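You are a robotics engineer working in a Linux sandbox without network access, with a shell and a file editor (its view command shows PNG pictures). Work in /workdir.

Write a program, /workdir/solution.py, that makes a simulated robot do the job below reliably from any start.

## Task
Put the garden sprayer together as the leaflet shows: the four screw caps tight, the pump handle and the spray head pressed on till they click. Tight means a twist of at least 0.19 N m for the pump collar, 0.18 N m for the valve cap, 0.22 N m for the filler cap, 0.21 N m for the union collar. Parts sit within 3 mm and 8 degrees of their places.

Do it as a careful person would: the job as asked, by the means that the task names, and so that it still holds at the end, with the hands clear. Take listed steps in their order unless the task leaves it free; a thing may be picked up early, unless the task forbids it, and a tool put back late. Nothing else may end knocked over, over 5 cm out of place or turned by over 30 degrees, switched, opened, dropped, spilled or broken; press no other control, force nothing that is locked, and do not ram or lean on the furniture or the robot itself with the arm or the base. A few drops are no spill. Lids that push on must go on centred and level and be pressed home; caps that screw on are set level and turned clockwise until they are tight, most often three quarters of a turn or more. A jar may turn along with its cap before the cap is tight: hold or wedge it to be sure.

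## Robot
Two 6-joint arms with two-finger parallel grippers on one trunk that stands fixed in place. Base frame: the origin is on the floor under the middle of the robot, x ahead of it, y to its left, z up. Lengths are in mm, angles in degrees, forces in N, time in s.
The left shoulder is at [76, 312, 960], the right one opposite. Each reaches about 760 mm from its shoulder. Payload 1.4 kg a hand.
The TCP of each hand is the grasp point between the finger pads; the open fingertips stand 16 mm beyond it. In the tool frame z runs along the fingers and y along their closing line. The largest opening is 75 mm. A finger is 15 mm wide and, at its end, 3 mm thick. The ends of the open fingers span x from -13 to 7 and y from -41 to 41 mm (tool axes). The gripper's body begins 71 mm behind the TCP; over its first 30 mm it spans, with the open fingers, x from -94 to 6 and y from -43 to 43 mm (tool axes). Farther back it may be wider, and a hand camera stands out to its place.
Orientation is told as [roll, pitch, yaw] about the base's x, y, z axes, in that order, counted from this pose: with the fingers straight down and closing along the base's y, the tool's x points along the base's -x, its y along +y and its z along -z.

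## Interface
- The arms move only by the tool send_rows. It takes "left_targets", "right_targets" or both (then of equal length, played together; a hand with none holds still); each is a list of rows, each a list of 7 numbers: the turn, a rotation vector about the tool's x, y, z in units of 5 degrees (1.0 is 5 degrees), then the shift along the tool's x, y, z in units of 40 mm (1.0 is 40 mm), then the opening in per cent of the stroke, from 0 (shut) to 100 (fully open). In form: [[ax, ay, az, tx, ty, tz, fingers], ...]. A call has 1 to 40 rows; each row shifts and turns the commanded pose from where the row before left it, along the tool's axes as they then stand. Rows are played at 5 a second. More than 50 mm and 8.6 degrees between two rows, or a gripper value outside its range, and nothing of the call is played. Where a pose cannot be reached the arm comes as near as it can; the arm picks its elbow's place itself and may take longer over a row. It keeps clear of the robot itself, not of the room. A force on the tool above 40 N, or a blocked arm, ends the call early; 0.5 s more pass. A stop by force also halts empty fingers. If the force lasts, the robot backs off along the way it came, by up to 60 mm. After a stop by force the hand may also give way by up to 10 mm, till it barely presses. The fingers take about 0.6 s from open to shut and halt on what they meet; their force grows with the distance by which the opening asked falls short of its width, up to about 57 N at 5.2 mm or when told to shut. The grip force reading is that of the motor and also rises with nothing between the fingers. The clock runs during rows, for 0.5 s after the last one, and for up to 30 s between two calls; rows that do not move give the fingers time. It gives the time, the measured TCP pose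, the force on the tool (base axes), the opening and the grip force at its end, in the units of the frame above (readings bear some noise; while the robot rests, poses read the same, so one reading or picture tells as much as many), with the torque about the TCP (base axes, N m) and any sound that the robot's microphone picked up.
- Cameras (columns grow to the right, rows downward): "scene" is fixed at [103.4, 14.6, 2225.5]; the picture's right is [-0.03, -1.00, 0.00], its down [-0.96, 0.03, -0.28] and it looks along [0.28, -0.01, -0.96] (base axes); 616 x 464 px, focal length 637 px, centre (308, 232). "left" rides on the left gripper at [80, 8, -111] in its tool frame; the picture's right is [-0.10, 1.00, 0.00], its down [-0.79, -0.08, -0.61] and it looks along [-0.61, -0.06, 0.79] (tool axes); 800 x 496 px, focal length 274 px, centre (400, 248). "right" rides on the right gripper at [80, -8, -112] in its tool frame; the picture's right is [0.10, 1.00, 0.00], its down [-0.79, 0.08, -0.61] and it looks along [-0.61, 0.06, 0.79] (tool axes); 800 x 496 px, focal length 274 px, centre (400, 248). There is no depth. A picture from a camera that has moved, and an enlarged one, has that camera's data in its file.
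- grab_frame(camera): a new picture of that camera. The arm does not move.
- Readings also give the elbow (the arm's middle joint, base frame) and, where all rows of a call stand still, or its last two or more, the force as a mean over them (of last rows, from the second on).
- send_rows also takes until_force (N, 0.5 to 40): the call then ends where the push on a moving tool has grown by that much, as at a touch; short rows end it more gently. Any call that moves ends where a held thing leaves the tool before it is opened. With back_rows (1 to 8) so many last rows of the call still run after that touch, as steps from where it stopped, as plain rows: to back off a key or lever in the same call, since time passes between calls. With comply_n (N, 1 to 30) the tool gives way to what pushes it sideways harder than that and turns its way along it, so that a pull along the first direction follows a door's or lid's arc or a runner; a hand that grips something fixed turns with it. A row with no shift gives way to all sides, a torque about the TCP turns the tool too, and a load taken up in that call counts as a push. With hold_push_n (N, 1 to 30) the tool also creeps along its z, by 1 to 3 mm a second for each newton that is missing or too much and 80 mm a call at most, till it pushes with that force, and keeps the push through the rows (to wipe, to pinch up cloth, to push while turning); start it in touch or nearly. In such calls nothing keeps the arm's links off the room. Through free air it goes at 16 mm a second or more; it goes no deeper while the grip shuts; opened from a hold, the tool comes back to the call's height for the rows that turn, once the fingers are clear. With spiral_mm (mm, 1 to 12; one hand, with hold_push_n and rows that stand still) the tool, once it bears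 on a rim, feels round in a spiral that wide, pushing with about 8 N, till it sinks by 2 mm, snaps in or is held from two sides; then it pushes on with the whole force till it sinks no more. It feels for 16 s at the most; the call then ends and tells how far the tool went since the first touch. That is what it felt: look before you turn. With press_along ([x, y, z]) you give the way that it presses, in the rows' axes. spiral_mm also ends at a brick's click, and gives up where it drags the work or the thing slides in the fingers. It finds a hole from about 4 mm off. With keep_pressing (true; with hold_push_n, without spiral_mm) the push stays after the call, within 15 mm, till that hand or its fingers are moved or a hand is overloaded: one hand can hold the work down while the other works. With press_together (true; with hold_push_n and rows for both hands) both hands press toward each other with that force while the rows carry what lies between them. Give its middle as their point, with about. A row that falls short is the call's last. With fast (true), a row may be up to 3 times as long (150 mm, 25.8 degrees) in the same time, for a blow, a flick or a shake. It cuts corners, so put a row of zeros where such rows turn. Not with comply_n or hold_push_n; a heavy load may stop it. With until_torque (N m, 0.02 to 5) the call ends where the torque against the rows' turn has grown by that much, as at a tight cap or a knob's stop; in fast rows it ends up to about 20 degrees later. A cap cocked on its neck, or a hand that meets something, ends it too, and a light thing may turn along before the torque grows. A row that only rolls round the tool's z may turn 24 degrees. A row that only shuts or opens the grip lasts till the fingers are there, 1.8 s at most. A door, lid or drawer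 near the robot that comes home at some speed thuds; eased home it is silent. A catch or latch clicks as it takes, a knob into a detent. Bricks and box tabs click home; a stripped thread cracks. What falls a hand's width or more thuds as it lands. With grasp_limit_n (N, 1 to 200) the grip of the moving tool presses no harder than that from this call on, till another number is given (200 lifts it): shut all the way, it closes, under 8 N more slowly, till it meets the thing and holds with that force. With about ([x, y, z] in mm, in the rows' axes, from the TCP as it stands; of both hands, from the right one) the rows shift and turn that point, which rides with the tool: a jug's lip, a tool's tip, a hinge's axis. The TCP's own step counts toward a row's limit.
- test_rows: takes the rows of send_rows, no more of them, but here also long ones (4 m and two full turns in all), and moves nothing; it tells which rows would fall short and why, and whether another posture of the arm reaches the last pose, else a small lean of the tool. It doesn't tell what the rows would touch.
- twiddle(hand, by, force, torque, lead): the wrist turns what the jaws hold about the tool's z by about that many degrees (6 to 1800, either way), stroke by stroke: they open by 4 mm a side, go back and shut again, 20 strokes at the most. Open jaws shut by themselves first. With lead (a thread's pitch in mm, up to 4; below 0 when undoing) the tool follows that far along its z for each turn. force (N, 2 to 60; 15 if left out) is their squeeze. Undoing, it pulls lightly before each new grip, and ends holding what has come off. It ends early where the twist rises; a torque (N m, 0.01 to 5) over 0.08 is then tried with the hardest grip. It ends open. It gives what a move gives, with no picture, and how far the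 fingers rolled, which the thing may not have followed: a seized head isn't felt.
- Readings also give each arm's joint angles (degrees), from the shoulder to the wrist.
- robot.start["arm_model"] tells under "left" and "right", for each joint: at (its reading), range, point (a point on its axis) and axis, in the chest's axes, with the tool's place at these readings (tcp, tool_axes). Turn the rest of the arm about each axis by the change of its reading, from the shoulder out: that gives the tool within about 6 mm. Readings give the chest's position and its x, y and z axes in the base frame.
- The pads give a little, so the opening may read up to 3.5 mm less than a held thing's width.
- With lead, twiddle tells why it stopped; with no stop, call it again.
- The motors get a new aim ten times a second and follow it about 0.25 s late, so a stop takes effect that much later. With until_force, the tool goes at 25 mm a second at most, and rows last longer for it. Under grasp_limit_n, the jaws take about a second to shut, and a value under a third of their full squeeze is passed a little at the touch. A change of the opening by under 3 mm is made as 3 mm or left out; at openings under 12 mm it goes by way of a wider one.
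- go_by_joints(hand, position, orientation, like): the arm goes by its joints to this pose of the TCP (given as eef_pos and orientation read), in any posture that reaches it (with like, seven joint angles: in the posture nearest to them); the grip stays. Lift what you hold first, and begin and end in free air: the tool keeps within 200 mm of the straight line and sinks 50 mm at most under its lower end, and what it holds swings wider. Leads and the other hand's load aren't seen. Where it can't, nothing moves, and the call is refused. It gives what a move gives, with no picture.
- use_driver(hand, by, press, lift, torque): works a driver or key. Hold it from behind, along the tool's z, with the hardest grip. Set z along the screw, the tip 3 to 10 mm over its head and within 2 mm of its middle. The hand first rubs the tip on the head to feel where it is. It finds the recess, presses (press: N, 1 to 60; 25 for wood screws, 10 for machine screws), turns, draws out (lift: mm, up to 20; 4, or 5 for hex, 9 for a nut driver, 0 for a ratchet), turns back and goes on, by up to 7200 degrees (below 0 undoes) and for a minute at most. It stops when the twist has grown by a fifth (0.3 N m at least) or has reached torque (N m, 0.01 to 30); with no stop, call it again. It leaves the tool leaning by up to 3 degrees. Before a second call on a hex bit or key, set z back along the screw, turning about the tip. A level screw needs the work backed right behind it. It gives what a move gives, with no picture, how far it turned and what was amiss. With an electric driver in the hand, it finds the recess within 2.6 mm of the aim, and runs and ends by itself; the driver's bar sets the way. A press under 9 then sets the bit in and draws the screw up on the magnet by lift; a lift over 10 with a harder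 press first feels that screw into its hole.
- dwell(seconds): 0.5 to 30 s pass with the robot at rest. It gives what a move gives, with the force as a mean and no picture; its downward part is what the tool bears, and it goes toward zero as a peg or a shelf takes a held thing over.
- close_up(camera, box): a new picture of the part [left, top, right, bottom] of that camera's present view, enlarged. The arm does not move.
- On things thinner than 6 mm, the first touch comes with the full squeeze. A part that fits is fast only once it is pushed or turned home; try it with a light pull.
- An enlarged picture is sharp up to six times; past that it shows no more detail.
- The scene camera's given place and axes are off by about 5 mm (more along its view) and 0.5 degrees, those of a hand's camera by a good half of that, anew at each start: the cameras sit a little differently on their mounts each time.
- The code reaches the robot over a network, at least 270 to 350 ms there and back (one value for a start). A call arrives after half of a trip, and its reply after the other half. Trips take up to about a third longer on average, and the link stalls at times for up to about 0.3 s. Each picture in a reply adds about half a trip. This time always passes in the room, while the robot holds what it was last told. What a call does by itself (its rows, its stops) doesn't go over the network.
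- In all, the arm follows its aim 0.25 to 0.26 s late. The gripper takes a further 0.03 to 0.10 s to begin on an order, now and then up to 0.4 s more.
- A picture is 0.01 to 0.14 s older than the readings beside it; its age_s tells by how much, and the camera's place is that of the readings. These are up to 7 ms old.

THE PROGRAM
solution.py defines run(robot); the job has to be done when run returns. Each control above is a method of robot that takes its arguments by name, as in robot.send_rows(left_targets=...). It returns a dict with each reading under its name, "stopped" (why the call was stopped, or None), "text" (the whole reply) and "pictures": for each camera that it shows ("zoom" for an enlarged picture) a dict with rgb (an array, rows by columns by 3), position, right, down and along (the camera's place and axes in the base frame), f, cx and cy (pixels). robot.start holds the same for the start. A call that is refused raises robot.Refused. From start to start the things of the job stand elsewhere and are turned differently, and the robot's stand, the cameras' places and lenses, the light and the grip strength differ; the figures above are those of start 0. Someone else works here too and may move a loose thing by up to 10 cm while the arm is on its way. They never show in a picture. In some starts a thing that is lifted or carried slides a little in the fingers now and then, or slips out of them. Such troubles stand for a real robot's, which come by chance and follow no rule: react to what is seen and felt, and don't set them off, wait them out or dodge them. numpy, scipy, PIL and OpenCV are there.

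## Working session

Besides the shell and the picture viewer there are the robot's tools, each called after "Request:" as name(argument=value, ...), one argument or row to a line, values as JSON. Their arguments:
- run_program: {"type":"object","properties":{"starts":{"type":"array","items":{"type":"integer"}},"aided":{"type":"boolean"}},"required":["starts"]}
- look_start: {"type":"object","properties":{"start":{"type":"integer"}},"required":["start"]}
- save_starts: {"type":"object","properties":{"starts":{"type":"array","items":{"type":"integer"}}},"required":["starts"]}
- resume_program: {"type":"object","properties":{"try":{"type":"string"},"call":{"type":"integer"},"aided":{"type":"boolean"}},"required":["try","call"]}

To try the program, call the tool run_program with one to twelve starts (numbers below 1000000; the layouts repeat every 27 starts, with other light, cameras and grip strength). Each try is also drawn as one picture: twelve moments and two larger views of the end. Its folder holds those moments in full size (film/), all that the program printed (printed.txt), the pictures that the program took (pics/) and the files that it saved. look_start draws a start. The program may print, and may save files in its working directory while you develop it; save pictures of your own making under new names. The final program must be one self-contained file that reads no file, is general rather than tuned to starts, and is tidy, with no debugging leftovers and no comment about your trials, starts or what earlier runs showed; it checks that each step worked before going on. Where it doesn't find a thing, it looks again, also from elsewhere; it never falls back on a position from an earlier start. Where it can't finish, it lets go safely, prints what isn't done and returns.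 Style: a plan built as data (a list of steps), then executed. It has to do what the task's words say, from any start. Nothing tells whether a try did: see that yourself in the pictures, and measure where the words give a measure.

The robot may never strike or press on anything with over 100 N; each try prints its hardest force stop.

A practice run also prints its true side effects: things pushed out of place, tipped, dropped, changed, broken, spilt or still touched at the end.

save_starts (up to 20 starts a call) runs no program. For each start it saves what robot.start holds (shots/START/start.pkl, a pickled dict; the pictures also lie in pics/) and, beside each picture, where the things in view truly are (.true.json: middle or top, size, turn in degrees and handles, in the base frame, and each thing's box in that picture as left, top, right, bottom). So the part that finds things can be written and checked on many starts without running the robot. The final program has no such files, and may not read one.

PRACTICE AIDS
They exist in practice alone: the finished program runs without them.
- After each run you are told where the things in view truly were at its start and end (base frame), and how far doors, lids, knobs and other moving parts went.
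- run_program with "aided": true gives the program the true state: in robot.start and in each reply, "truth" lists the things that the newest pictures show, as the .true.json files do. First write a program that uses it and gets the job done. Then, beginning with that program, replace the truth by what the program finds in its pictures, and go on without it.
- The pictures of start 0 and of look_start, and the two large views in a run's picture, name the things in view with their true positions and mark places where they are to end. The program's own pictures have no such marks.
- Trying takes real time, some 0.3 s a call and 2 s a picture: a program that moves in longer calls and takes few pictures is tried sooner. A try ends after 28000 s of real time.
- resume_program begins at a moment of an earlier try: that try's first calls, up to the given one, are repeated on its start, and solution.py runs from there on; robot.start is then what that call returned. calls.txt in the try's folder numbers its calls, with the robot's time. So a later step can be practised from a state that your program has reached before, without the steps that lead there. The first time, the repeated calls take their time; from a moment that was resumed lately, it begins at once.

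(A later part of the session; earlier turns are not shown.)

```bash
cd /workdir; cat src/c_solids.py src/d_fit.py
```

```text
from b_chain import *
from scipy.spatial import ConvexHull

# --------------------------------------------------------------------------------------
# Solids. Each tells its edges as seen from an eye, what it hides, and how far points are
# from it. An edge sample is a point, the edge's direction, the outward normal and a kind.
# --------------------------------------------------------------------------------------

OUTLINE, CREASE, PRINTED = 0, 1, 2


def stack_edges(pieces):
    if not pieces:
        return np.zeros((0, 3)), np.zeros((0, 3)), np.zeros((0, 3)), np.zeros(0, int)
    return tuple(np.concatenate(column) for column in zip(*pieces))


def straight_edge(a, b, normal, kind, spacing):
    count = max(1, int(np.linalg.norm(b - a) / spacing))
    share = (np.arange(count)[:, None] + 0.5) / count
    return (a + share * (b - a), np.tile(unit(b - a), (count, 1)), np.tile(normal, (count, 1)),
            np.full(count, kind))


class Lathe:
    """A solid of revolution, from a closed outline of (radius, height) that runs anticlockwise."""

    def __init__(self, outline, place=None):
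        self.place = np.eye(4) if place is None else place
        self.a = np.array(outline, float)
        self.b = np.roll(self.a, -1, axis=0)
        along = unit(self.b - self.a)
        self.normals = np.column_stack([along[:, 1], -along[:, 0]])
        before = np.roll(along, 1, axis=0)
        self.bends = np.arctan2(before[:, 0] * along[:, 1] - before[:, 1] * along[:, 0],
                                np.sum(before * along, 1))
        self.radius, self.low, self.high = self.a[:, 0].max(), *np.sort(self.a[:, 1])[[0, -1]]
        self.centre = apply(self.place, [0, 0, (self.low + self.high) / 2])
        self.size = np.hypot(self.radius, (self.high - self.low) / 2)

    def edges(self, eye, spacing):
        eye = apply(np.linalg.inv(self.place), eye)
        far, bearing = np.hypot(eye[0], eye[1]), np.arctan2(eye[1], eye[0])
        pieces = []
        for i, (r, z) in enumerate(self.a):
            now, before = self.normals[i], self.normals[i - 1]
            if r > 0 and abs(self.bends[i]) > 0.1:
                count = max(16, int(2 * np.pi * r / spacing))
                phi = (np.arange(count) + 0.5) * 2 * np.pi / count
                out = np.column_stack([np.cos(phi + bearing), np.sin(phi + bearing), 0 * phi])
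                facing = [n[0] * (far * np.cos(phi) - r) + n[1] * (eye[2] - z) > 0
                          for n in (now, before)]
                outline = (facing[0] != facing[1]) & (self.bends[i] > 0)
                keep = outline | (facing[0] & facing[1] & (abs(self.bends[i]) > 0.7))
                mean = unit(now + before)
                pieces.append(((out * r + UP * z)[keep], np.cross(UP, out)[keep],
                               (out * mean[0] + UP * mean[1])[keep],
                               np.where(outline, OUTLINE, CREASE)[keep]))
            if now[0] > 0.05 and np.linalg.norm(self.b[i] - self.a[i]) > min(2.0, spacing):
                cosine = (now[0] * r - now[1] * (eye[2] - z)) / (now[0] * max(far, 1e-6))
                for sign in (-1, 1) if abs(cosine) < 1 else ():
                    phi = bearing + sign * np.arccos(cosine)
                    out = np.array([np.cos(phi), np.sin(phi), 0])
                    ends = [out * p[0] + UP * p[1] for p in (self.a[i], self.b[i])]
                    pieces.append(straight_edge(*ends, out * now[0] + UP * now[1], OUTLINE, spacing))
        points, along, normals, kinds = stack_edges(pieces)
        R = self.place[:3, :3]
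        return apply(self.place, points), along @ R.T, normals @ R.T, kinds

    def hides(self, eye, points):
        back = np.linalg.inv(self.place)
        p = apply(back, points)[:, :, None]
        d = apply(back, eye)[None, :, None] - p
        rise = self.b[:, 1] - self.a[:, 1]
        flat = np.abs(rise) < 1e-9
        with np.errstate(all="ignore"):
            t = (self.a[flat, 1] - p[:, 2]) / d[:, 2]
            r = np.hypot(p[:, 0] + t * d[:, 0], p[:, 1] + t * d[:, 1])
            hit = ((t > 0) & (t < 1) & ((r - self.a[flat, 0]) * (r - self.b[flat, 0]) < 0)).any(1)
            a, b = self.a[~flat], self.b[~flat]
            slope = (b[:, 0] - a[:, 0]) / rise[~flat]
            r0, r1 = a[:, 0] + slope * (p[:, 2] - a[:, 1]), slope * d[:, 2]
            square = d[:, 0] ** 2 + d[:, 1] ** 2 - r1 ** 2
            half = p[:, 0] * d[:, 0] + p[:, 1] * d[:, 1] - r0 * r1
            root = np.sqrt(half ** 2 - square * (p[:, 0] ** 2 + p[:, 1] ** 2 - r0 ** 2))
            for t in ((root - half) / square, (-root - half) / square):
                z = p[:, 2] + t * d[:, 2]
                hit |= ((t > 0) & (t < 1) & ((z - a[:, 1]) * (z - b[:, 1]) < 0)).any(1)
        return hit

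    def distance(self, points):
        p = apply(np.linalg.inv(self.place), points)
        q = np.column_stack([np.hypot(p[:, 0], p[:, 1]), p[:, 2]])[:, None] - self.a
        along = self.b - self.a
        share = np.clip(np.sum(q * along, 2) / np.sum(along ** 2, 1), 0, 1)
        nearest = np.linalg.norm(q - share[..., None] * along, axis=2)
        nearest = nearest[:, (self.a[:, 0] > 0) | (self.b[:, 0] > 0)].min(1)
        level = (q[..., 1] >= 0) != (q[..., 1] >= along[:, 1])
        crossed = level & (self.normals[:, 0] * np.sum(q * self.normals, 2) < 0)
        return np.where(crossed.sum(1) % 2, -nearest, nearest)

    def surface(self, spacing):
        rings = []
        for a, b in zip(self.a, self.b):
            for share in np.arange(0, 1, min(1.0, spacing / np.linalg.norm(b - a))):
                r, z = a + share * (b - a)
                phi = np.linspace(0, 2 * np.pi, max(6, int(2 * np.pi * r / spacing)), endpoint=False)
                rings.append(np.column_stack([r * np.cos(phi), r * np.sin(phi), z + 0 * phi]))
        return apply(self.place, np.concatenate(rings))


class Hull:
    """The convex hull of some points."""

    def __init__(self, points):
        hull = ConvexHull(points)
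        self.corners = hull.points[hull.vertices]
        self.triangles = hull.points[hull.simplices]
        self.planes = np.unique(np.round(hull.equations, 6), axis=0)
        self.centre = (hull.min_bound + hull.max_bound) / 2
        self.size = np.linalg.norm(self.corners - self.centre, axis=1).max()
        face, slot = np.nonzero(hull.neighbors > np.arange(len(hull.simplices))[:, None])
        sides = np.stack([hull.equations[face], hull.equations[hull.neighbors[face, slot]]], 1)
        ends = hull.points[hull.simplices[face[:, None], (slot[:, None] + [1, 2]) % 3]]
        flatness = np.sum(sides[:, 0, :3] * sides[:, 1, :3], 1)
        real = flatness < 0.9999
        self.sides, self.ends, self.sharp = sides[real], ends[real], flatness[real] < 0.7

    def edges(self, eye, spacing):
        facing = self.sides[..., :3] @ eye + self.sides[..., 3] > 0
        outline = facing[:, 0] != facing[:, 1]
        long = np.linalg.norm(self.ends[:, 0] - self.ends[:, 1], axis=1) > spacing / 2
        return stack_edges([
            straight_edge(*self.ends[i], unit(self.sides[i, :, :3].sum(0)),
                          OUTLINE if outline[i] else CREASE, spacing)
            for i in np.nonzero(long & (outline | (facing.all(1) & self.sharp)))[0]])

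    def hides(self, eye, points):
        start = points @ self.planes[:, :3].T + self.planes[:, 3]
        rate = (eye - points) @ self.planes[:, :3].T
        t = -start / np.where(np.abs(rate) < 1e-9, 1e-9, rate)
        enter = np.where(rate < 0, t, 0).max(1)
        return enter < np.where(rate < 0, 1, t).min(1).clip(max=1)

    def distance(self, points):
        return (points @ self.planes[:, :3].T + self.planes[:, 3]).max(1)

    def surface(self, spacing):
        edges = [straight_edge(a, b, UP, CREASE, spacing)[0] for a, b in self.ends]
        return np.concatenate(edges + [self.corners])


class Lines:
    """Edges of one kind, given by their ends; they hide and obstruct nothing."""

    def __init__(self, lines, normal, kind):
        self.lines, self.normal, self.kind = np.array(lines, float), np.array(normal, float), kind
        self.centre, self.size = self.lines.mean((0, 1)), 0.0

    def edges(self, eye, spacing):
        return stack_edges([straight_edge(a, b, self.normal, self.kind, spacing) for a, b in self.lines])


def box(xs, ys, zs, rounding=0.0):
    spans = [(min(s) + rounding, max(s) - rounding) for s in (xs, ys, zs)]
    arc = np.linspace(0, np.pi / 2, 4)
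    eighth = np.array([[np.cos(a) * np.cos(b), np.sin(a) * np.cos(b), np.sin(b)]
                       for a in arc for b in arc]) * rounding
    return np.concatenate([[spans[0][i], spans[1][j], spans[2][k]] + eighth * (2 * np.array([i, j, k]) - 1)
                           for i in (0, 1) for j in (0, 1) for k in (0, 1)])


class Thing:
    """Solids at a pose. Those of a thing that isn't crisp only hide and obstruct."""

    def __init__(self, name, solids, place=None, crisp=True):
        self.name, self.solids, self.crisp = name, solids, crisp
        self.pose = np.eye(4) if place is None else place

    def edges(self, eye, spacing):
        eye = apply(inv(self.pose), eye)
        points, along, normals, kinds = stack_edges([s.edges(eye, spacing) for s in self.solids])
        R = self.pose[:3, :3]
        return apply(self.pose, points), along @ R.T, normals @ R.T, kinds

    def hides(self, eye, points):
        back = inv(self.pose)
        eye, points = apply(back, eye), apply(back, points)
        rays = unit(points - eye)
        hidden = np.zeros(len(points), bool)
        for solid in self.solids:
            near = ~hidden & (np.linalg.norm(np.cross(rays, solid.centre - eye), axis=1) < solid.size)
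            if near.any():
                hidden[near] = solid.hides(eye, points[near])
        return hidden

    def distance(self, points, within):
        """Distance of each point, or its value of within where it is farther than that."""
        points = apply(inv(self.pose), points)
        result = np.broadcast_to(within, len(points)).astype(float)
        for solid in self.solids:
            if solid.size:
                offsets = points - solid.centre
                near = np.nonzero(np.einsum("ij,ij->i", offsets, offsets) < (solid.size + within) ** 2)[0]
                if len(near):
                    result[near] = np.minimum(result[near], solid.distance(points[near]))
        return result
from c_solids import *
import cv2

# --------------------------------------------------------------------------------------
# Fitting things and cameras to the edges in pictures
# --------------------------------------------------------------------------------------


class View:
    """A picture and the best known pose of its camera. Its blinds hide things in it alone."""

    def __init__(self, picture, place, blinds=()):
        self.rgb, self.f = picture["rgb"], picture["f"]
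        self.middle = np.array([picture["cx"], picture["cy"]])
        self.size = np.array(self.rgb.shape[1::-1])
        self.pose, self.blinds, self.heed = place, list(blinds), 1.0
        self.forget()

    @property
    def eye(self):
        return self.pose[:3, 3]

    def project(self, points):
        p = apply(inv(self.pose), points)
        return self.middle + self.f * p[..., :2] / np.maximum(p[..., 2:], 1e-3), p[..., 2]

    def rays(self, pixels):
        flat = (np.asarray(pixels, float) - self.middle) / self.f
        return np.concatenate([flat, np.ones(flat.shape[:-1] + (1,))], -1) @ self.pose[:3, :3].T

    def shows(self, pixels, border=3):
        return np.all((pixels > border) & (pixels < self.size - border), axis=-1)

    def smooth(self, sigma):
        sigma = float(0.8 * 1.5 ** np.round(np.log(max(sigma, 0.8) / 0.8) / np.log(1.5)))
        if sigma not in self.blurred:
            self.blurred = {sigma: cv2.GaussianBlur(self.rgb.astype(np.float32), (0, 0), sigma)}
        return self.blurred[sigma]

    def grain(self, blur):
        """The strength of the edges at each pixel, as a vector at twice their normal's angle."""
        if blur not in self.grains:
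            image = self.smooth(blur)
            scale = 2.5 * blur / (image.mean(2) + 25)
            dx, dy = (cv2.Sobel(image, -1, *order, ksize=1) / 2 for order in ((1, 0), (0, 1)))
            xx, yy, xy = (dx * dx).sum(2), (dy * dy).sum(2), (dx * dy).sum(2)
            size = np.sqrt(xx + yy) + 1e-6
            strength = self.heed * size * scale / (size * scale + 0.15)
            self.grains = {blur: np.dstack([xx - yy, 2 * xy]) * (strength / size ** 2)[..., None]}
        return self.grains[blur].astype(np.float32, copy=False)

    def forget(self):
        self.blurred, self.grains = {}, {}

    def cut(self, point, radius):
        """The piece of this view round a point, with two pixels a mm at the most."""
        middle, depth = self.project(point)
        low = np.clip(middle - radius * self.f / depth, 0, self.size - 8).astype(int)
        high = np.clip(middle + radius * self.f / depth, low + 8, self.size).astype(int)
        scale = min(1.0, 2 * depth / self.f)
        rgb = cv2.resize(self.rgb[low[1]:high[1], low[0]:high[0]], None, fx=scale, fy=scale,
                         interpolation=cv2.INTER_AREA)
        cx, cy = (self.middle - low) * scale
        return View(dict(rgb=rgb, f=self.f * scale, cx=cx, cy=cy), self.pose, self.blinds)

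    def sees(self, points, things):
        """Which of the points are in the picture and not hidden."""
        pixels, depth = self.project(points)
        seen = self.shows(pixels) & (depth > 30)
        for thing in self.blinds + list(things):
            seen[seen] = ~thing.hides(self.eye, points[seen])
        return seen


def sample(image, pixels):
    """Image values at an array of pixel positions."""
    flat = pixels.reshape(-1, 2).astype(np.float32) - 0.5
    padded = np.pad(flat, ((0, -len(flat) % 512 or 512), (0, 0))).reshape(-1, 512, 2)
    values = cv2.remap(image, padded, None, cv2.INTER_LINEAR, borderMode=cv2.BORDER_REPLICATE)
    return values.reshape(-1, *image.shape[2:])[:len(flat)].reshape(pixels.shape[:-1] + image.shape[2:])


class Edges:
    """The edge samples of a thing that a view shows."""

    def __init__(self, view, thing, others, step=7.0, most=500):
        centre = apply(thing.pose, np.mean([s.centre for s in thing.solids], axis=0))
        spacing = step * max(np.linalg.norm(centre - view.eye), 80.0) / view.f
        points, along, normals, kinds = thing.edges(view.eye, max(spacing, 0.8))
        pixels, depth = view.project(points)
        keep = np.nonzero(view.shows(pixels) & (depth > 30))[0]
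        keep = keep[::1 + len(keep) // (2 * most)]
        for other in [thing] + [t for t in list(others) + view.blinds if t is not thing]:
            lift = 0.08 if other is thing else 0.3
            keep = keep[~other.hides(view.eye, points[keep] + lift * normals[keep])]
        self.view, self.thing = view, thing
        self.points, self.kinds = points[keep], kinds[keep]
        self.pixels, self.depth = pixels[keep], depth[keep]
        self.along = unit(view.project(self.points + 0.1 * along[keep])[0] - self.pixels)
        across = self.along[:, ::-1] * [1, -1]
        outward = view.project(self.points + 0.1 * normals[keep])[0] - self.pixels
        self.across = across * np.where(np.sum(across * outward, 1) < 0, -1, 1)[:, None]

    def __len__(self):
        return len(self.points)

    def slopes(self):
        """Pixels that each sample moves across its edge per unit of a twist (shift, turn)."""
        flat = (self.pixels - self.view.middle) / self.view.f
        local = np.column_stack([self.across, -np.sum(self.across * flat, 1)])
        pull = (local * (self.view.f / self.depth)[:, None]) @ self.view.pose[:3, :3].T
        return np.hstack([pull, np.cross(self.points, pull)])

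    def peaks(self, reach, count=5):
        """Offsets in pixels and strengths (0 to 1) of the picture's edges across each sample."""
        step = max(1.0, reach / 30)
        offsets = np.arange(-np.ceil(reach / step) - 5, np.ceil(reach / step) + 6) * step
        image = self.view.smooth(0.7 * step)
        line = self.pixels[:, None] + offsets[:, None] * self.across[:, None]
        ahead, behind = (sample(image, line + side * 2 * step * self.along[:, None]) for side in (1, -1))
        colours = (ahead + behind + sample(image, line)) / 3
        change = np.linalg.norm(colours[:, 4:-2] - colours[:, 2:-4], axis=2)
        aslant = np.linalg.norm(ahead - behind, axis=2)[:, 3:-3]
        grey = colours.mean(2)
        dip = np.minimum(grey[:, 6:], grey[:, :-6]) - grey[:, 3:-3]
        valley = (grey[:, 6:] + grey[:, :-6]) / 2 - grey[:, 3:-3]
        printed = (self.kinds == PRINTED)[:, None]
        response = np.where(printed, valley, change)
        contrast = np.where(printed, 2 * dip, change - 0.6 * aslant) / (grey[:, 3:-3] + 25)
        left, mid, right = response[:, :-2], response[:, 1:-1], response[:, 2:]
        strength = np.maximum(contrast[:, 1:-1] - 0.02, 0)
        strength = strength / (strength + 0.15) * ((mid >= left) & (mid > right))
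        strength = strength * self.view.shows(line[:, 4:-4], 2)
        where = offsets[4:-4] + step * 0.5 * (left - right) / np.minimum(left - 2 * mid + right, -1e-6)
        best = np.argsort(-strength, axis=1)[:, :count]
        return np.take_along_axis(where, best, 1), np.take_along_axis(strength, best, 1), step


def twists(centre, shift, turn, axes=None):
    """The ways a body may be off, one standard deviation each: mm along and degrees about axes."""
    axes = np.eye(3) if axes is None else axes[:3, :3]
    shifts = (axes * shift).T
    turns = (axes * np.radians(turn)).T
    ways = np.vstack([np.hstack([shifts, 0 * shifts]), np.hstack([np.cross(centre, turns), turns])])
    return ways[np.abs(ways).sum(1) > 0].T


def twisted(T, twist):
    """A pose moved by a twist, which is small where the pose stands."""
    shift = twist[:3] + np.cross(twist[3:], T[:3, 3])
    return pose(T[:3, 3] + shift, rot(twist[3:]) @ T[:3, :3])


class Fit:
    """Moves views and things till the things' edges lie on those in the pictures.

    Each freedom is a list of views and things that move together, and their twists. The fit
    looks for edges within each of the reaches (mm) in turn.
    """

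    def __init__(self, views, things, freedoms, reaches=(3.0, 1.2), others=(), step=7.0):
        self.views, self.things, self.step = views, things, step
        self.hiding = list(things) + list(others)
        self.ways, start = {}, 0
        count = sum(ways.shape[1] for _, ways in freedoms)
        for members, ways in freedoms:
            for member in members:
                self.ways.setdefault(member, np.zeros((6, count)))[:, start:start + ways.shape[1]] = ways
            start += ways.shape[1]
        self.moved, self.spread = np.zeros(count), np.eye(count)
        self.groups, self.hits = [], []
        for turn, reach in enumerate(reaches):
            self.settle(reach, search=turn == 0)

    def settle(self, reach, search):
        still = np.zeros((6, len(self.moved)))
        groups = [Edges(v, t, self.hiding, self.step) for v in self.views for t in self.things if t.crisp]
        self.groups = [g for g in groups if len(g)]
        if not self.groups:
            return
        columns = []
        for g in self.groups:
            scale = g.view.f / g.depth
            span = max(reach * np.median(scale), 3.0)
            where, strength, step = g.peaks(span)
            slopes = g.slopes() @ (self.ways.get(g.thing, still) - self.ways.get(g.view, still))
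            trust = np.where(g.kinds == CREASE, 0.5, 1.0) / np.sqrt(1 + len(g) / 40)
            columns.append((where, strength, slopes, np.full(len(g), span),
                            np.hypot(0.6 * step, 0.15 * scale), trust))
        where, strength, slopes, span, noise, trust = (np.concatenate(c) for c in zip(*columns))

        def merit(moves, width):
            miss = (where[None] - (moves @ slopes.T)[..., None]) / width[:, None]
            found = (strength * np.exp(-0.5 * miss ** 2)).max(2)
            return found @ trust - 0.15 * np.sum((moves + self.moved) ** 2, 1)

        def climb(move, widths):
            for width in widths:
                miss = where - (slopes @ move)[:, None]
                pull = strength ** 2 * np.exp(-0.5 * (miss / width[:, None]) ** 2)
                total = pull.sum(1)
                weight = trust * total / (total + 0.04) / width ** 2
                normal = (slopes.T * weight) @ slopes + np.eye(len(move))
                offset = (pull * miss).sum(1) / (total + 1e-12)
                move = move + np.linalg.solve(normal, slopes.T @ (weight * offset) - move - self.moved)
            return move, normal

        starts = np.zeros((1, len(self.moved)))
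        if search:
            guesses = np.random.default_rng(0).normal(size=(240, len(self.moved))) * 1.2
            scores = np.concatenate([merit(g, np.maximum(span / 5, noise)) for g in np.split(guesses, 8)])
            starts = np.vstack([starts, guesses[np.argsort(-scores)[:5]]])
        widths = [np.maximum(span * share, noise) for share in (.35, .3, .25, .2, .15, .1, .07, .05, 0, 0)]
        climbs = [climb(start, widths) for start in starts]
        move, normal = climbs[int(np.argmax(merit(np.array([c[0] for c in climbs]), 1.5 * noise)))]
        self.moved += move
        self.spread = np.linalg.inv(normal)
        for member, ways in self.ways.items():
            member.pose = twisted(member.pose, ways @ move)
        miss = (where - (slopes @ move)[:, None]) / noise[:, None]
        hits = ((strength > 0.2) & (np.abs(miss) < 2.2)).any(1)
        self.hits = np.split(hits, np.cumsum([len(g) for g in self.groups])[:-1])

    def support(self, thing=None, view=None):
        """The share of outline samples that met an edge, and how many were in view."""
        hits = [h[g.kinds != CREASE] for g, h in zip(self.groups, self.hits)
                if thing in (None, g.thing) and view in (None, g.view)]
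        hits = np.concatenate(hits) if hits else np.zeros(0)
        return (float(hits.mean()) if len(hits) else 0.0), len(hits)

    def shows(self, part):
        """Whether each view that should show a fair piece of a part bears it out."""
        shares = [self.support(part, view) for view in self.views]
        return self.support(part)[1] >= 20 and all(share >= part.crispness or count < 25 for share, count in shares)

    def doubt(self, member, centre):
        """Covariance of the shift of a point of a member, and of its turn."""
        ways = self.ways[member]
        ways = np.vstack([ways[:3] + np.cross(ways[3:].T, centre).T, ways[3:]])
        return ways @ self.spread @ ways.T

    def knowledge(self, member):
        """The inverse covariance, from the pictures alone, of a member that is free in all ways."""
        ways = self.ways[member]
        used = np.abs(ways).sum(0) > 0
        ways = np.vstack([ways[:3] + np.cross(ways[3:].T, member.pose[:3, 3]).T, ways[3:]])[:, used]
        back = np.linalg.inv(ways)
        return back.T @ (np.linalg.inv(self.spread[np.ix_(used, used)]) - np.eye(6)) @ back


def likeness(view, edges, moves, blur):
    """How well the edges lie on the picture's after each of an array of rigid moves."""
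    points, across = (np.concatenate([getattr(e, name) for e in edges]) for name in ("points", "across"))
    doubled = np.column_stack([across[:, 0] ** 2 - across[:, 1] ** 2, 2 * across[:, 0] * across[:, 1]])
    scores = []
    for batch in np.array_split(moves, 1 + len(moves) * len(points) // 200000):
        pixels = view.project(points @ np.swapaxes(batch[:, :3, :3], 1, 2) + batch[:, None, :3, 3])[0]
        found = np.sum(sample(view.grain(blur), pixels) * doubled, 2)
        scores.append(np.mean(found * view.shows(pixels), 1))
    return np.concatenate(scores)


def moves_of(twists_, centre):
    """Rigid moves for an array of twists that are small at the centre."""
    moves = np.tile(np.eye(4), (len(twists_), 1, 1))
    moves[:, :3, :3] = rot(twists_[:, 3:])
    moves[:, :3, 3] = centre + twists_[:, :3] + np.cross(twists_[:, 3:], centre) - moves[:, :3, :3] @ centre
    return moves
```

```bash
cd /workdir; cat src/e_calib.py src/f_shapes.py
```

```text
from d_fit import *

# --------------------------------------------------------------------------------------
# Where an arm truly is. The bench's frame has the base's axes and its origin under the tank.
# --------------------------------------------------------------------------------------


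def twist_between(A, B):
    """The twist that takes pose A to B, as a shift of its origin and a turn."""
    return np.concatenate([B[..., :3, 3] - A[..., :3, 3],
                           rotvec(B[..., :3, :3] @ np.swapaxes(A[..., :3, :3], -1, -2))], -1)


def about_origin(point):
    """Turns a shift of the point and a turn about it into a twist."""
    change = np.eye(6)
    change[:3, 3:] = np.cross(point, np.eye(3)).T
    return change


class Calibration:
    """An arm's joint offsets, its place at the bench and its camera's place on the hand.

    They are learnt from the pictures in which the bench has been found.
    """

    SPREAD = np.array([0.8, 0.8, 1.0, 4.0, 2.0, 2.0] + [16.0, 14.0, 8.0] + [2.0, 2.0, 3.5] + [0.3] * 3)
    SCATTER = np.array([0.6] * 3 + [np.radians(0.12)] * 3)

    def __init__(self, chain, mount, bench):
        self.chain, self.given_mount, self.bench = chain, mount, np.asarray(bench, float)
        self.values, self.spread = np.zeros(15), np.diag(self.SPREAD ** 2)
        self.sights, self.mount_sights = [], []

    def mount(self, values=None):
        values = self.values if values is None else values
        return self.given_mount @ pose(values[9:12], rot(np.radians(values[12:])))

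    def true_tool(self, angles, values=None):
        values = self.values if values is None else values
        return shifted(self.chain.tool(angles + values[:6]), values[6:9] - self.bench)

    def camera(self, angles, values=None):
        return self.true_tool(angles, values) @ self.mount(values)

    def postures(self, tools):
        """The angles that the motors read at true tool poses, and the slack that is left."""
        angles, spare = self.chain.solve(shifted(tools, self.bench - self.values[6:9]))
        angles = angles - self.values[:6]
        limits = self.chain.limits
        room = np.minimum(angles - limits[:, 0], limits[:, 1] - angles).min(axis=1)
        return angles, np.minimum(room, spare)

    def linearised(self, place):
        now = place(self.values)
        return now, np.stack([twist_between(now, place(self.values + 0.01 * way)) / 0.01
                              for way in np.eye(15)], -1)

    def doubt(self, angles):
        """The ways in which the camera may be off at a posture."""
        now, slopes = self.linearised(lambda values: self.camera(angles, values))
        spread = slopes @ self.spread @ slopes.T + np.diag(self.SCATTER ** 2)
        return about_origin(now[:3, 3]) @ np.linalg.cholesky(spread)

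    def learn(self, angles, camera, knowledge):
        """Takes in a camera's pose, known by the given inverse covariance."""
        knowledge = np.linalg.solve(np.eye(6) + knowledge * self.SCATTER ** 2, knowledge)
        self.sights.append((angles, camera, knowledge))
        self.update()

    def learn_mount(self, mount, knowledge):
        self.mount_sights.append((mount, knowledge))
        self.update()

    def update(self):
        for _ in range(3):
            normal, pull = np.diag(self.SPREAD ** -2.0), -self.values / self.SPREAD ** 2
            terms = [(*self.linearised(self.mount), *sight) for sight in self.mount_sights]
            if self.sights:
                angles, cameras, knowledge = (np.array(column) for column in zip(*self.sights))
                terms += zip(*self.linearised(lambda v: self.camera(angles, v)), cameras, knowledge)
            for now, slopes, seen, knowledge in terms:
                miss = twist_between(now, seen)
                knowledge = knowledge / (1 + max(0.0, miss @ knowledge @ miss - 15) / 30)
                normal += slopes.T @ knowledge @ slopes
                pull += slopes.T @ knowledge @ miss
            self.spread = np.linalg.inv(normal)
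            self.values = self.values + self.spread @ pull
from e_calib import *

# --------------------------------------------------------------------------------------
# The bench, in its own frame
# --------------------------------------------------------------------------------------

TABLE, BOARD, TANK_TOP = 750.0, 762.0, 837.7
BOARD_X, BOARD_Y = (-214.6, 300.0), (-319.7, 319.7)
NECKS = {"pump": (0.0, 0.0), "valve": (42.0, 76.0), "filler": (-30.0, 76.0), "union": (0.0, -76.0)}
STANDS = {"rod": (60.0, 195.0, BOARD), "barrel": (60.0, 265.0, BOARD), "dip tube": (60.0, -190.0, BOARD)}


def block(xs, ys, zs, rounding=0.0):
    return Hull(box(xs, ys, zs, rounding))


def post(x, y, radius, low, high):
    return Lathe([(0, low), (radius, low), (radius, high), (0, high)], pose([x, y, 0]))


def bored_block(xs, ys, top, holes):
    """A block on the board that stands for one with holes, given as (x, y, radius)."""
    rims = [[(x + r * np.cos(a), y + r * np.sin(a), top) for a in (turn, turn + np.pi / 8)]
            for x, y, r in holes for turn in np.arange(16) * np.pi / 8]
    return [block(xs, ys, (BOARD, top)), Lines(rims, UP, CREASE)]


def neck(name, radius, top, inside):
    outline = [(inside[-1][0], 832), (radius, 832), (radius, top - 1.2), (radius - 1.2, top)]
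    return Lathe(outline + [(r, top - depth) for r, depth in inside], pose([*NECKS[name], 0]))


def make_bench():
    lean = np.radians(30.0)
    sheet = pose([104.5, -0.25, 766.1], np.column_stack(
        [[0, -1, 0], [np.sin(lean), 0, np.cos(lean)], [-np.cos(lean), 0, np.sin(lean)]]))
    rows = (8.7, 95.6, 183.4, 270.5)
    frames = ([[(u, rows[0], 0), (u, rows[3], 0)] for u in (-201, -101, 201)]
              + [[(u, rows[1], 0), (u, rows[3], 0)] for u in (0, 101)]
              + [[(50.5, rows[0], 0), (50.5, rows[1], 0)]]
              + [[(-201, v, 0), (201, v, 0)] for v in rows])
    prop = [(x, y, z) for y in (-205, 205) for x, z in ((112, BOARD), (330, BOARD), (256, 1022))]
    return [
        Thing("tank", [block((-70, 70), (-105, 105), (BOARD, TANK_TOP), 9.0)]),
        Thing("necks", [neck("pump", 23.3, 855, [(21, 0), (21, 3), (16.85, 3)]),
                        neck("valve", 11.5, 855, [(9.2, 0), (8.1, 1.1)]),
                        neck("filler", 17.5, 853, [(15, 0), (13.8, 1.2)]),
                        neck("union", 11.5, 855, [(7.05, 0), (5.55, 1.5)])]),
        Thing("leaflet", [block((-210.1, 210.1), (1.6, 301.6), (-0.5, 0)), Lines(frames, UP, PRINTED)], sheet),
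        Thing("stands", bored_block((32.2, 87.8), (171, 292.7), 779.9, [(60, 195, 13.3), (60, 265, 17)])
              + [block((42.4, 77.6), (-266.8, -173.6), (BOARD, 771.5)),
                 block((47.4, 72.6), (-202.6, -177.6), (771.5, 796))]),
        Thing("cleats", [block((-84.8, -71), (-69.7, 69.7), (BOARD, 785.6))]
              + [block((-39.8, 39.8), (side * 106, side * 120), (BOARD, 785.6)) for side in (1, -1)]),
        Thing("pegs", [block((-165, -135), (93, 123), (BOARD, 772)),
                       post(-149.6, 58.5, 3, BOARD, 773), post(-47, -205, 3, BOARD, 773)], crisp=False),
        Thing("board", [block(BOARD_X, BOARD_Y, (TABLE, BOARD))]),
        Thing("table", [block((-400, 500), (-900, 900), (600, TABLE))], crisp=False),
        Thing("prop", [Hull(prop)], crisp=False),
    ]


def make_surroundings(bench):
    """Room to keep out of: the robot's stand, and what lies on the tables beside the board."""
    return Thing("surroundings", [block((-400 - bench[0], 170 - bench[0]), (-900, 900), (0, 905)),
                                  block((-400, 500), (500, 900), (TABLE, 830)),
                                  block((-400, 500), (-900, -500), (TABLE, 800)),
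                                  block((0, 500), (-900, -520), (TABLE, 1080))], crisp=False)


# --------------------------------------------------------------------------------------
# The sprayer's parts. Each has its origin at its foot and its z up, as it is when fitted.
# --------------------------------------------------------------------------------------


def cap_outline(radius, height, inner, hole, chamfer=1.2):
    return [(inner, 0), (radius, 0), (radius, height - chamfer), (radius - chamfer, height),
            (hole, height), (hole, height - 4), (inner, height - 4)]


OUTLINES = {
    "sieve": [(0, 0), (11.1, 0), (13.1, 2), (13.1, 34.3), (17.1, 34.3), (17.1, 43), (10.2, 43), (10.2, 4), (0, 4)],
    "seal": [(16.9, 0), (20.3, 0), (20.3, 12), (16.9, 12)],
    "pin": [(0, 0), (7.5, 0), (7.5, 6), (3, 6), (3, 47.1), (2.1, 48), (0, 48)],
    "dip tube": [(0, 0), (4, 0), (5, 1), (5, 86.2), (11, 86.2), (11, 99), (7.6, 99), (6.4, 97.8), (6.4, 88), (0, 88)],
    "spring": [(4.3, 0), (6.2, 0), (6.2, 19.7), (4.3, 19.7)],
    "barrel": [(0, 0), (14, 0), (16.2, 2.2), (16.2, 84.2), (22.9, 84.2), (22.9, 92.8), (14.4, 92.8), (13, 91.4),
               (13, 5), (0, 5)],
    "riser": [(0, 0), (5, 0), (6, 1), (6, 10.2), (10.6, 10.2), (10.6, 13.2), (9.8, 14), (5.5, 14), (5.5, 61),
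              (4.3, 62.2), (0, 62.2)],
    "rod": [(0, 0), (11.3, 0), (12.4, 1.1), (12.4, 10), (4.9, 10), (4.9, 139), (3.9, 140), (0, 140)],
    "bush": [(5.4, 0), (12.45, 0), (12.45, 8.3), (18.9, 8.3), (18.9, 17), (5.4, 17)],
    "filler cap": cap_outline(21.95, 24.1, 18.2, 0, 1.4),
    "valve cap": cap_outline(15.9, 26.1, 12.2, 3.5, 1.0),
    "union collar": cap_outline(16.45, 32.4, 12.2, 6.2, 1.0),
    "pump collar": cap_outline(28.85, 43, 24.2, 7.4),
    "handle": [(0, 18), (5.2, 18), (5.2, 1.5), (6.7, 0), (11.95, 0), (11.95, 16.8), (19.6, 16.8), (21.95, 19.1),
               (21.95, 26.1), (17.95, 30.1), (0, 30.1)],
    "head": [(0, 20), (5.8, 20), (5.8, 1.5), (7.3, 0), (13, 0), (13, 39), (10, 42.1), (0, 42.1)],
}
NOZZLE = [(0, 8), (6.05, 8), (6.05, 50.2), (7.9, 50.2), (7.9, 61.1), (5, 64.1), (0, 64.1)]
NOZZLE_PLACE = axis_pose([0, 0, 29.1], [1, 0, 0])


COLOURS = {"sieve": "blue", "seal": "black", "pin": "red", "dip tube": "white", "spring": "steel",
           "barrel": "white", "riser": "brass", "rod": "grey", "bush": "yellow", "filler cap": "black",
           "valve cap": "red", "union collar": "green", "pump collar": "green", "handle": "black",
           "head": "orange"}


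def resting_turns(points, symmetric):
    """The turns with which a body of such points lies still on a level top."""
    count = 181 if symmetric else 3000
    polar = np.linspace(0, np.pi, count) if symmetric else np.arccos(np.linspace(1, -1, count))
    bearing = np.arange(count) * (0 if symmetric else 2.39996)
    downs = np.column_stack([np.sin(polar) * np.cos(bearing), np.sin(polar) * np.sin(bearing), -np.cos(polar)])
    heights = ((points - points.mean(0)) @ downs.T).max(0)
    lowest = [down for down, height in zip(downs, heights) if height <= heights[downs @ down > 0.99].min()]
    return [axis_pose([0, 0, 0], -down)[:3, :3].T for down in lowest]


def spread_out(points, count):
    """Some of the points, far from each other."""
    chosen, far = [], np.full(len(points), np.inf)
    for _ in range(count):
        chosen.append(points[np.argmax(far)])
        far = np.minimum(far, np.linalg.norm(points - chosen[-1], axis=1))
    return np.array(chosen)


class Part(Thing):
    """A part of the sprayer. Its state is "lost", "loose", "held" or "fitted"."""

    def __init__(self, name):
        solids = [Lathe(OUTLINES[name])]
        self.round = name != "head"
        super().__init__(name, solids if self.round else solids + [Lathe(NOZZLE, NOZZLE_PLACE)])
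        self.state, self.placed, self.known, self.home = "lost", False, False, None
        self.reversible = name in ("seal", "spring")
        self.crispness = 0.35 if name == "spring" else 0.52
        self.height, self.radius = solids[0].high, solids[0].radius
        self.skin = np.concatenate([solid.surface(4.0) for solid in self.solids])
        self.middle = (self.skin.min(0) + self.skin.max(0)) / 2
        self.size = np.linalg.norm(self.skin - self.middle, axis=1).max()
        self.rests, self.outposts = resting_turns(self.skin, self.round), spread_out(self.skin, 48)

    def laid(self, turn, spot):
        """The pose with this turn in which it lies on a level top, with its middle over a spot."""
        place = pose(spot - turn @ self.middle, turn)
        return shifted(place, UP * (spot[2] - apply(place, self.skin)[:, 2].min()))

    def reversed(self, place):
        """The pose in which it lies end for end."""
        return place @ pose(UP * self.height, np.diag([1.0, -1, -1]))

    def play(self):
        """The ways in which it may sit off its place when it is fitted."""
        return twists(self.pose[:3, 3], [0.6, 0.6, 0.3], [0.6, 0.6, 0])

    @property
    def centre(self):
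        return apply(self.pose, self.middle)

    @property
    def axis(self):
        return self.pose[:3, 2]


# --------------------------------------------------------------------------------------
# The hand, in the tool's frame
# --------------------------------------------------------------------------------------

STROKE = 75.0


def finger_section(z):
    """The back and front x of a finger at a height, and its inner and outer y from the pad."""
    back = np.interp(-z, [-16, -13, 20, 38, 50, 66], [-6, -7, -40, -62, -88, -96])
    return back, 8.0, max(0.0, -z / 25), np.interp(-z, [-16, 15, 56], [2.8, 6.5, 24.5])


def finger_balls():
    balls = []
    for z in (14.6, 11, 7, 2, -4, -11, -19, -28, -39, -52):
        back, front, inner, outer = finger_section(z)
        radius = (outer - inner) / 2
        count = 2 + int((front - back - 2 * radius) / max(4.5, 1.5 * radius))
        balls += [(x, inner + radius, z, radius) for x in np.linspace(back + radius, front - radius, count)]
    return np.array(balls + [(x, 14, -65, 11) for x in (-86, -65, -44, -23, -2)])


FINGER_BALLS = finger_balls()
PALM_BALLS = np.array([(x, y, -79, 14) for x in np.linspace(-84, -4, 5) for y in np.linspace(-31, 31, 4)]
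                      + [(-44, 0, z, 32) for z in (-108, -135, -162, -188)] + [(-84, 0, -100, 22)]
                      + [(x, 0, -124, 12) for x in (0, 20, 40, 60)] + [(85, 0, -122, 25)], float)


def hand_balls(opening):
    """Balls (x, y, z, radius) that fill the hand."""
    finger = FINGER_BALLS + [0, opening / 2, 0, 0]
    return np.vstack([finger, finger * [1, -1, 1, 1], PALM_BALLS])


def hand_solids(opening):
    def piece(side, heights):
        return Hull([(x, side * (opening / 2 + y), z) for z in heights
                     for x in finger_section(z)[:2] for y in finger_section(z)[2:]])
    return ([piece(side, heights) for side in (1, -1) for heights in ((13.5, -15), (-15, -38), (-38, -56, -72))]
            + [block((-96, 9), (-44, 44), (-90, -65)), post(-44, 0, 31, -200, -88), block((0, 100), (-18, 18), (-140, -116))])


def finger_outline(opening):
    """The fingers' edges that the hand's own camera sees against the background."""
    lines = [[(7.7, 2.15, 9.8), (8.4, 5.97, -14.2)], [(8.5, 9.23, -23.2), (9.7, 20.73, -53.2)],
             [(6.7, 0.2, 12.8), (6.7, 2.0, 12.8)]]
    if opening > 50:
        lines.append([(-8.3, -0.33, 9.8), (-45.3, 2.49, -26.2)])
    lines = np.array(lines) + [0, opening / 2, 0]
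    return Thing("fingers", [Lines(np.vstack([lines, lines * [1, -1, 1]]), [1, 0, 0], OUTLINE)])
```

```bash
cd /workdir; cat src/g_arm.py
```

```text
from f_shapes import *
from hooks import log, draw, S  #D

# --------------------------------------------------------------------------------------
# One arm: its readings, its rows and its camera
# --------------------------------------------------------------------------------------


class Trouble(Exception):
    """A step did not go as it should."""


def camera_pose(picture):
    axes = np.column_stack([picture["right"], picture["down"], picture["along"]])
    return pose(picture["position"], Rotation.from_matrix(axes).as_matrix())


class Arm:
    """Poses given to an arm and told by it are true ones, in the bench's frame.

    Friction keeps each motor short of its aim by a band, on the side that it came from, the
    load adds a lag, and the link trails the motor by the gear's play. The arm keeps track of
    all three, and aims beyond the posture that is wanted.
    """

    BANDS = np.array([0.04, 0.11, 0.09, 0.66, 0.51, 0.50])
    BANDS_PER_LEAN = np.array([0, 0.0043, 0, 0, 0, 0])
    PLAY = np.array([0.12, 0.06, 0.02, 0.01, 0.075, 0.045])

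    def __init__(self, robot, side, bench):
        self.robot, self.side = robot, side
        start = robot.start
        self.chain = Chain(start["arm_model"][side], np.array(start["chest position"], float))
        self.read(start)
        self.angles = self.motors
        self.first_picture = start["pictures"][side]
        self.mount = inv(self.told) @ camera_pose(self.first_picture)
        self.calibration = Calibration(self.chain, self.mount, bench)
        self.aim, self.lag, self.unsure = self.angles.copy(), np.zeros(6), 9.0
        self.asked, self.heard, self.adrift = STROKE, "", True
        self.load, self.in_hand = None, np.eye(4)
        self.nudge = np.eye(4)

    def read(self, reply):
        def mine(name):
            return np.array(reply[f"{self.side}_{name}"], float)
        turn = Rotation.from_euler("xyz", mine("orientation"), degrees=True).as_matrix()
        self.told = pose(mine("eef_pos"), turn @ TOOL_DOWN)
        self.motors = self.chain.angles(self.told)
        self.opening = float(mine("gripper_width"))
        self.joint_readings = mine("joint angles").tolist()
        self.force, self.moment = mine("contact_force"), mine("moment")

    # ---- where it is

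    def tools(self, angles):
        return self.nudge @ self.calibration.camera(angles) @ inv(self.mount)

    @property
    def tool(self):
        return self.tools(self.angles)

    @property
    def camera(self):
        return self.tool @ self.mount

    def postures(self, tools):
        """Angles for an array of tool poses, and how far each is from the arm's limits."""
        flanges = inv(self.nudge) @ np.asarray(tools) @ self.mount @ inv(self.calibration.mount())
        return self.calibration.postures(flanges)

    def posture(self, tool):
        return self.postures(tool[None])[0][0]

    def locate(self, camera):
        """Takes the camera's pose as seen, for the moves near the present posture."""
        self.nudge = camera @ inv(self.calibration.camera(self.angles))
        if self.load:
            self.load.pose = self.tool @ self.in_hand

    def hold(self, place):
        """Takes the load's pose as seen."""
        self.load.pose, self.in_hand = place, inv(self.tool) @ place

    def link_balls(self, angles):
        """Balls that fill the links, for an array of postures."""
        joints = self.chain.frames(angles + self.calibration.values[:6])[0]
        joints = joints + self.calibration.values[6:9] - self.calibration.bench
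        balls = [np.concatenate([joints[:, link] + share * (joints[:, link + 1] - joints[:, link]),
                                 np.full((len(joints), 1), radius)], 1)
                 for link, shares, radius in ((1, (0.3, 0.55, 0.8), 55), (2, np.linspace(0, 1, 7), 46), (3, (0.5,), 42))
                 for share in shares]
        return np.stack(balls, 1)

    def balls(self, angles, opening):
        """Balls that fill the hand and the links, for an array of postures."""
        hand, tools = hand_balls(opening), self.tools(angles)
        centres = hand[:, :3] @ np.swapaxes(tools[:, :3, :3], 1, 2) + tools[:, None, :3, 3]
        hands = np.concatenate([centres, np.broadcast_to(hand[:, 3:], centres.shape[:2] + (1,))], 2)
        return np.concatenate([hands, self.link_balls(angles)], 1)

    def blinds(self, angles=None, opening=None):
        """The hand and the links, as things that hide others."""
        angles = self.angles if angles is None else angles
        links = self.link_balls(angles[None])[0, :, :3]
        tubes = [Lathe([(0, -35), (38, -35), (38, length + 35), (0, length + 35)], axis_pose(a, b - a))
                 for a, b in ((links[0], links[3]), (links[3], links[9]), (links[9], links[10]))
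                 for length in [np.linalg.norm(b - a)]]
        solids = hand_solids(self.opening if opening is None else opening)
        return [Thing("hand", solids, self.tools(angles), crisp=False), Thing("links", tubes, crisp=False)]

    # ---- moving

    def bands(self, angles):
        return self.BANDS + self.BANDS_PER_LEAN * max(angles[1], 0)

    def aims(self, postures, openings):
        """Aims that take the joints through the postures, with the fingers' openings.

        Also tells in which sense each joint moves last, and from where.
        """
        aims, widths, now, sense, origin = [self.aim], [], self.angles, np.zeros(6), self.angles
        for wanted, opening in zip(postures, openings):
            aim = aims[-1]
            if wanted is not None:
                moved = np.abs(wanted - now) > 0.02 + 0.15 * self.BANDS
                origin = np.where(moved & (np.sign(wanted - now) != sense), now, origin)
                sense, now = np.where(moved, np.sign(wanted - now), sense), np.where(moved, wanted, now)
                aim = now + self.lag + (self.bands(now) + self.PLAY) * sense
            distance, turn = gap(*self.chain.tool(np.array([aims[-1], aim])))
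            count = 1 + int(max(distance / 42, turn / 7.5))
            aims += list(np.linspace(aims[-1], aim, count + 1)[1:])
            widths += [opening] * count
        return np.array(aims), widths, sense, origin

    def play(self, postures, openings=None, touching=False, **options):
        """Moves through the postures; None holds still. Tells why it was stopped, if it was."""
        openings = [self.asked] * len(postures) if openings is None else openings
        aims, widths, sense, origin = self.aims(postures, openings)
        tools = self.chain.tool(aims)
        steps = np.linalg.inv(tools[:-1]) @ tools[1:]
        rows = np.column_stack([np.degrees(rotvec(steps[:, :3, :3])) / 5, steps[:, :3, 3] / 40,
                                100 * np.clip(np.array(widths) / STROKE, 0, 1)]).round(7)
        before, self.heard = self.told, ""
        for first in range(0, len(rows), 40):
            reply = self.robot.send_rows(**{self.side + "_targets": rows[first:first + 40].tolist()}, **options)
            self.read(reply)
            self.heard += reply["text"]
            halted = reply["stopped"] or ("out of reach" in reply["text"] and "out of reach")
            if halted:
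                break
        S["data"].append((self.side, aims[-1], self.motors, self.force, self.moment, self.lag, reply["stopped"]))  #D
        self.angles = np.clip(origin, self.motors - self.PLAY, self.motors + self.PLAY)
        if self.load:
            self.load.pose = self.tool @ self.in_hand
        self.aim, self.asked = aims[-1], widths[-1]
        if halted:
            self.aim, self.adrift = self.motors + self.lag, True
        elif not touching and sense.any():
            self.learn_lag(sense, gap(before, self.told)[0])
        return halted

    def learn_lag(self, sense, distance):
        """Each move ends with some scatter, so the lag is averaged over those at one place.

        A stop resets the robot's commanded pose; the next free move shows where that lies.
        """
        behind, bands = self.aim - self.motors - self.lag, self.bands(self.motors)
        surplus = behind - np.where(sense, bands * sense, np.clip(behind, -bands, bands))
        if self.adrift or np.abs(surplus).max() > 1.5:
            self.aim, self.adrift = self.aim - surplus, True
            return
        self.unsure += 0.03 + (distance / 60) ** 2 + 4 * (np.abs(surplus).max() > 0.8)
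        gain = self.unsure / (self.unsure + 1)
        self.lag, self.unsure = np.clip(self.lag + gain * surplus, -1.2, 1.2), gain

    def resync(self):
        """Sets the robot's commanded pose anew, to where the arm is."""
        turn = Rotation.from_matrix(self.told[:3, :3] @ TOOL_DOWN).as_euler("xyz", degrees=True)
        aim = self.motors
        try:
            self.read(self.robot.go_by_joints(hand=self.side, position=self.told[:3, 3].tolist(),
                                              orientation=turn.tolist(), like=self.joint_readings))
        except self.robot.Refused as refusal:
            log("resync refused", refusal)  #D
            return
        self.aim, self.lag, self.unsure, self.adrift = aim, np.zeros(6), 9.0, False

    def line(self, tool, pace, start=None):
        """Postures along the straight line to a tool pose, pace mm apart at the most."""
        start = self.tool if start is None else start
        distance, turn = gap(start, tool)
        count = 1 + int(max(distance / pace, turn / min(6.0, pace / 2)))
        postures, slack = self.postures([blend(start, tool, (i + 1) / count) for i in range(count)])
        if slack.min() < -0.5:
            raise Trouble(f"the {self.side} arm can't reach that far")
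        return list(postures)

    def slide(self, tool, pace=10.0, **options):
        return self.play(self.line(tool, pace) + [None], **options)

    def approach(self, tool, run_up, point=None, within=0.8, tries=4):
        """Comes to a pose by a run-up, again and again till a point of it is near enough.

        The joints' friction is then alike each time, and the same when the move goes on.
        """
        point = tool[:3, 3] if point is None else point
        for _ in range(tries):
            start = shifted(tool, run_up)
            self.play(self.line(start, 7.0) + self.line(tool, 3.5, start) + [None])
            miss = apply(self.tool @ inv(tool), point) - point
            log("   approach", miss, gap(self.tool, tool)[1], self.aim - self.motors)  #D
            if np.linalg.norm(miss * [1, 1, 0.5]) < within:
                return

    def grip(self, opening, **options):
        return self.play([None] * 2, [opening] * 2, **options)

    # ---- looking

    def look(self, point=None, field=None, others=()):
        """A view: the whole picture, or one that shows field mm (its height) round a point."""
        if point is None:
            picture = self.robot.grab_frame(camera=self.side)["pictures"][self.side]
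        else:
            whole = View(self.first_picture, self.camera)
            middle, depth = whole.project(point)
            size = whole.size * np.clip(field * whole.f / depth / whole.size[1], 1 / 6, 1)
            corner = np.clip(middle - size / 2, 0, whole.size - size)
            frame = [int(v) for v in (*corner, *(corner + size))]
            picture = self.robot.close_up(camera=self.side, box=frame)["pictures"]["zoom"]
        view = View(picture, self.camera, self.blinds() + list(others))
        for blind in view.blinds:
            eye = apply(inv(blind.pose), view.eye[None])
            blind.solids = [solid for solid in blind.solids if solid.distance(eye)[0] > 15]
        return view
```

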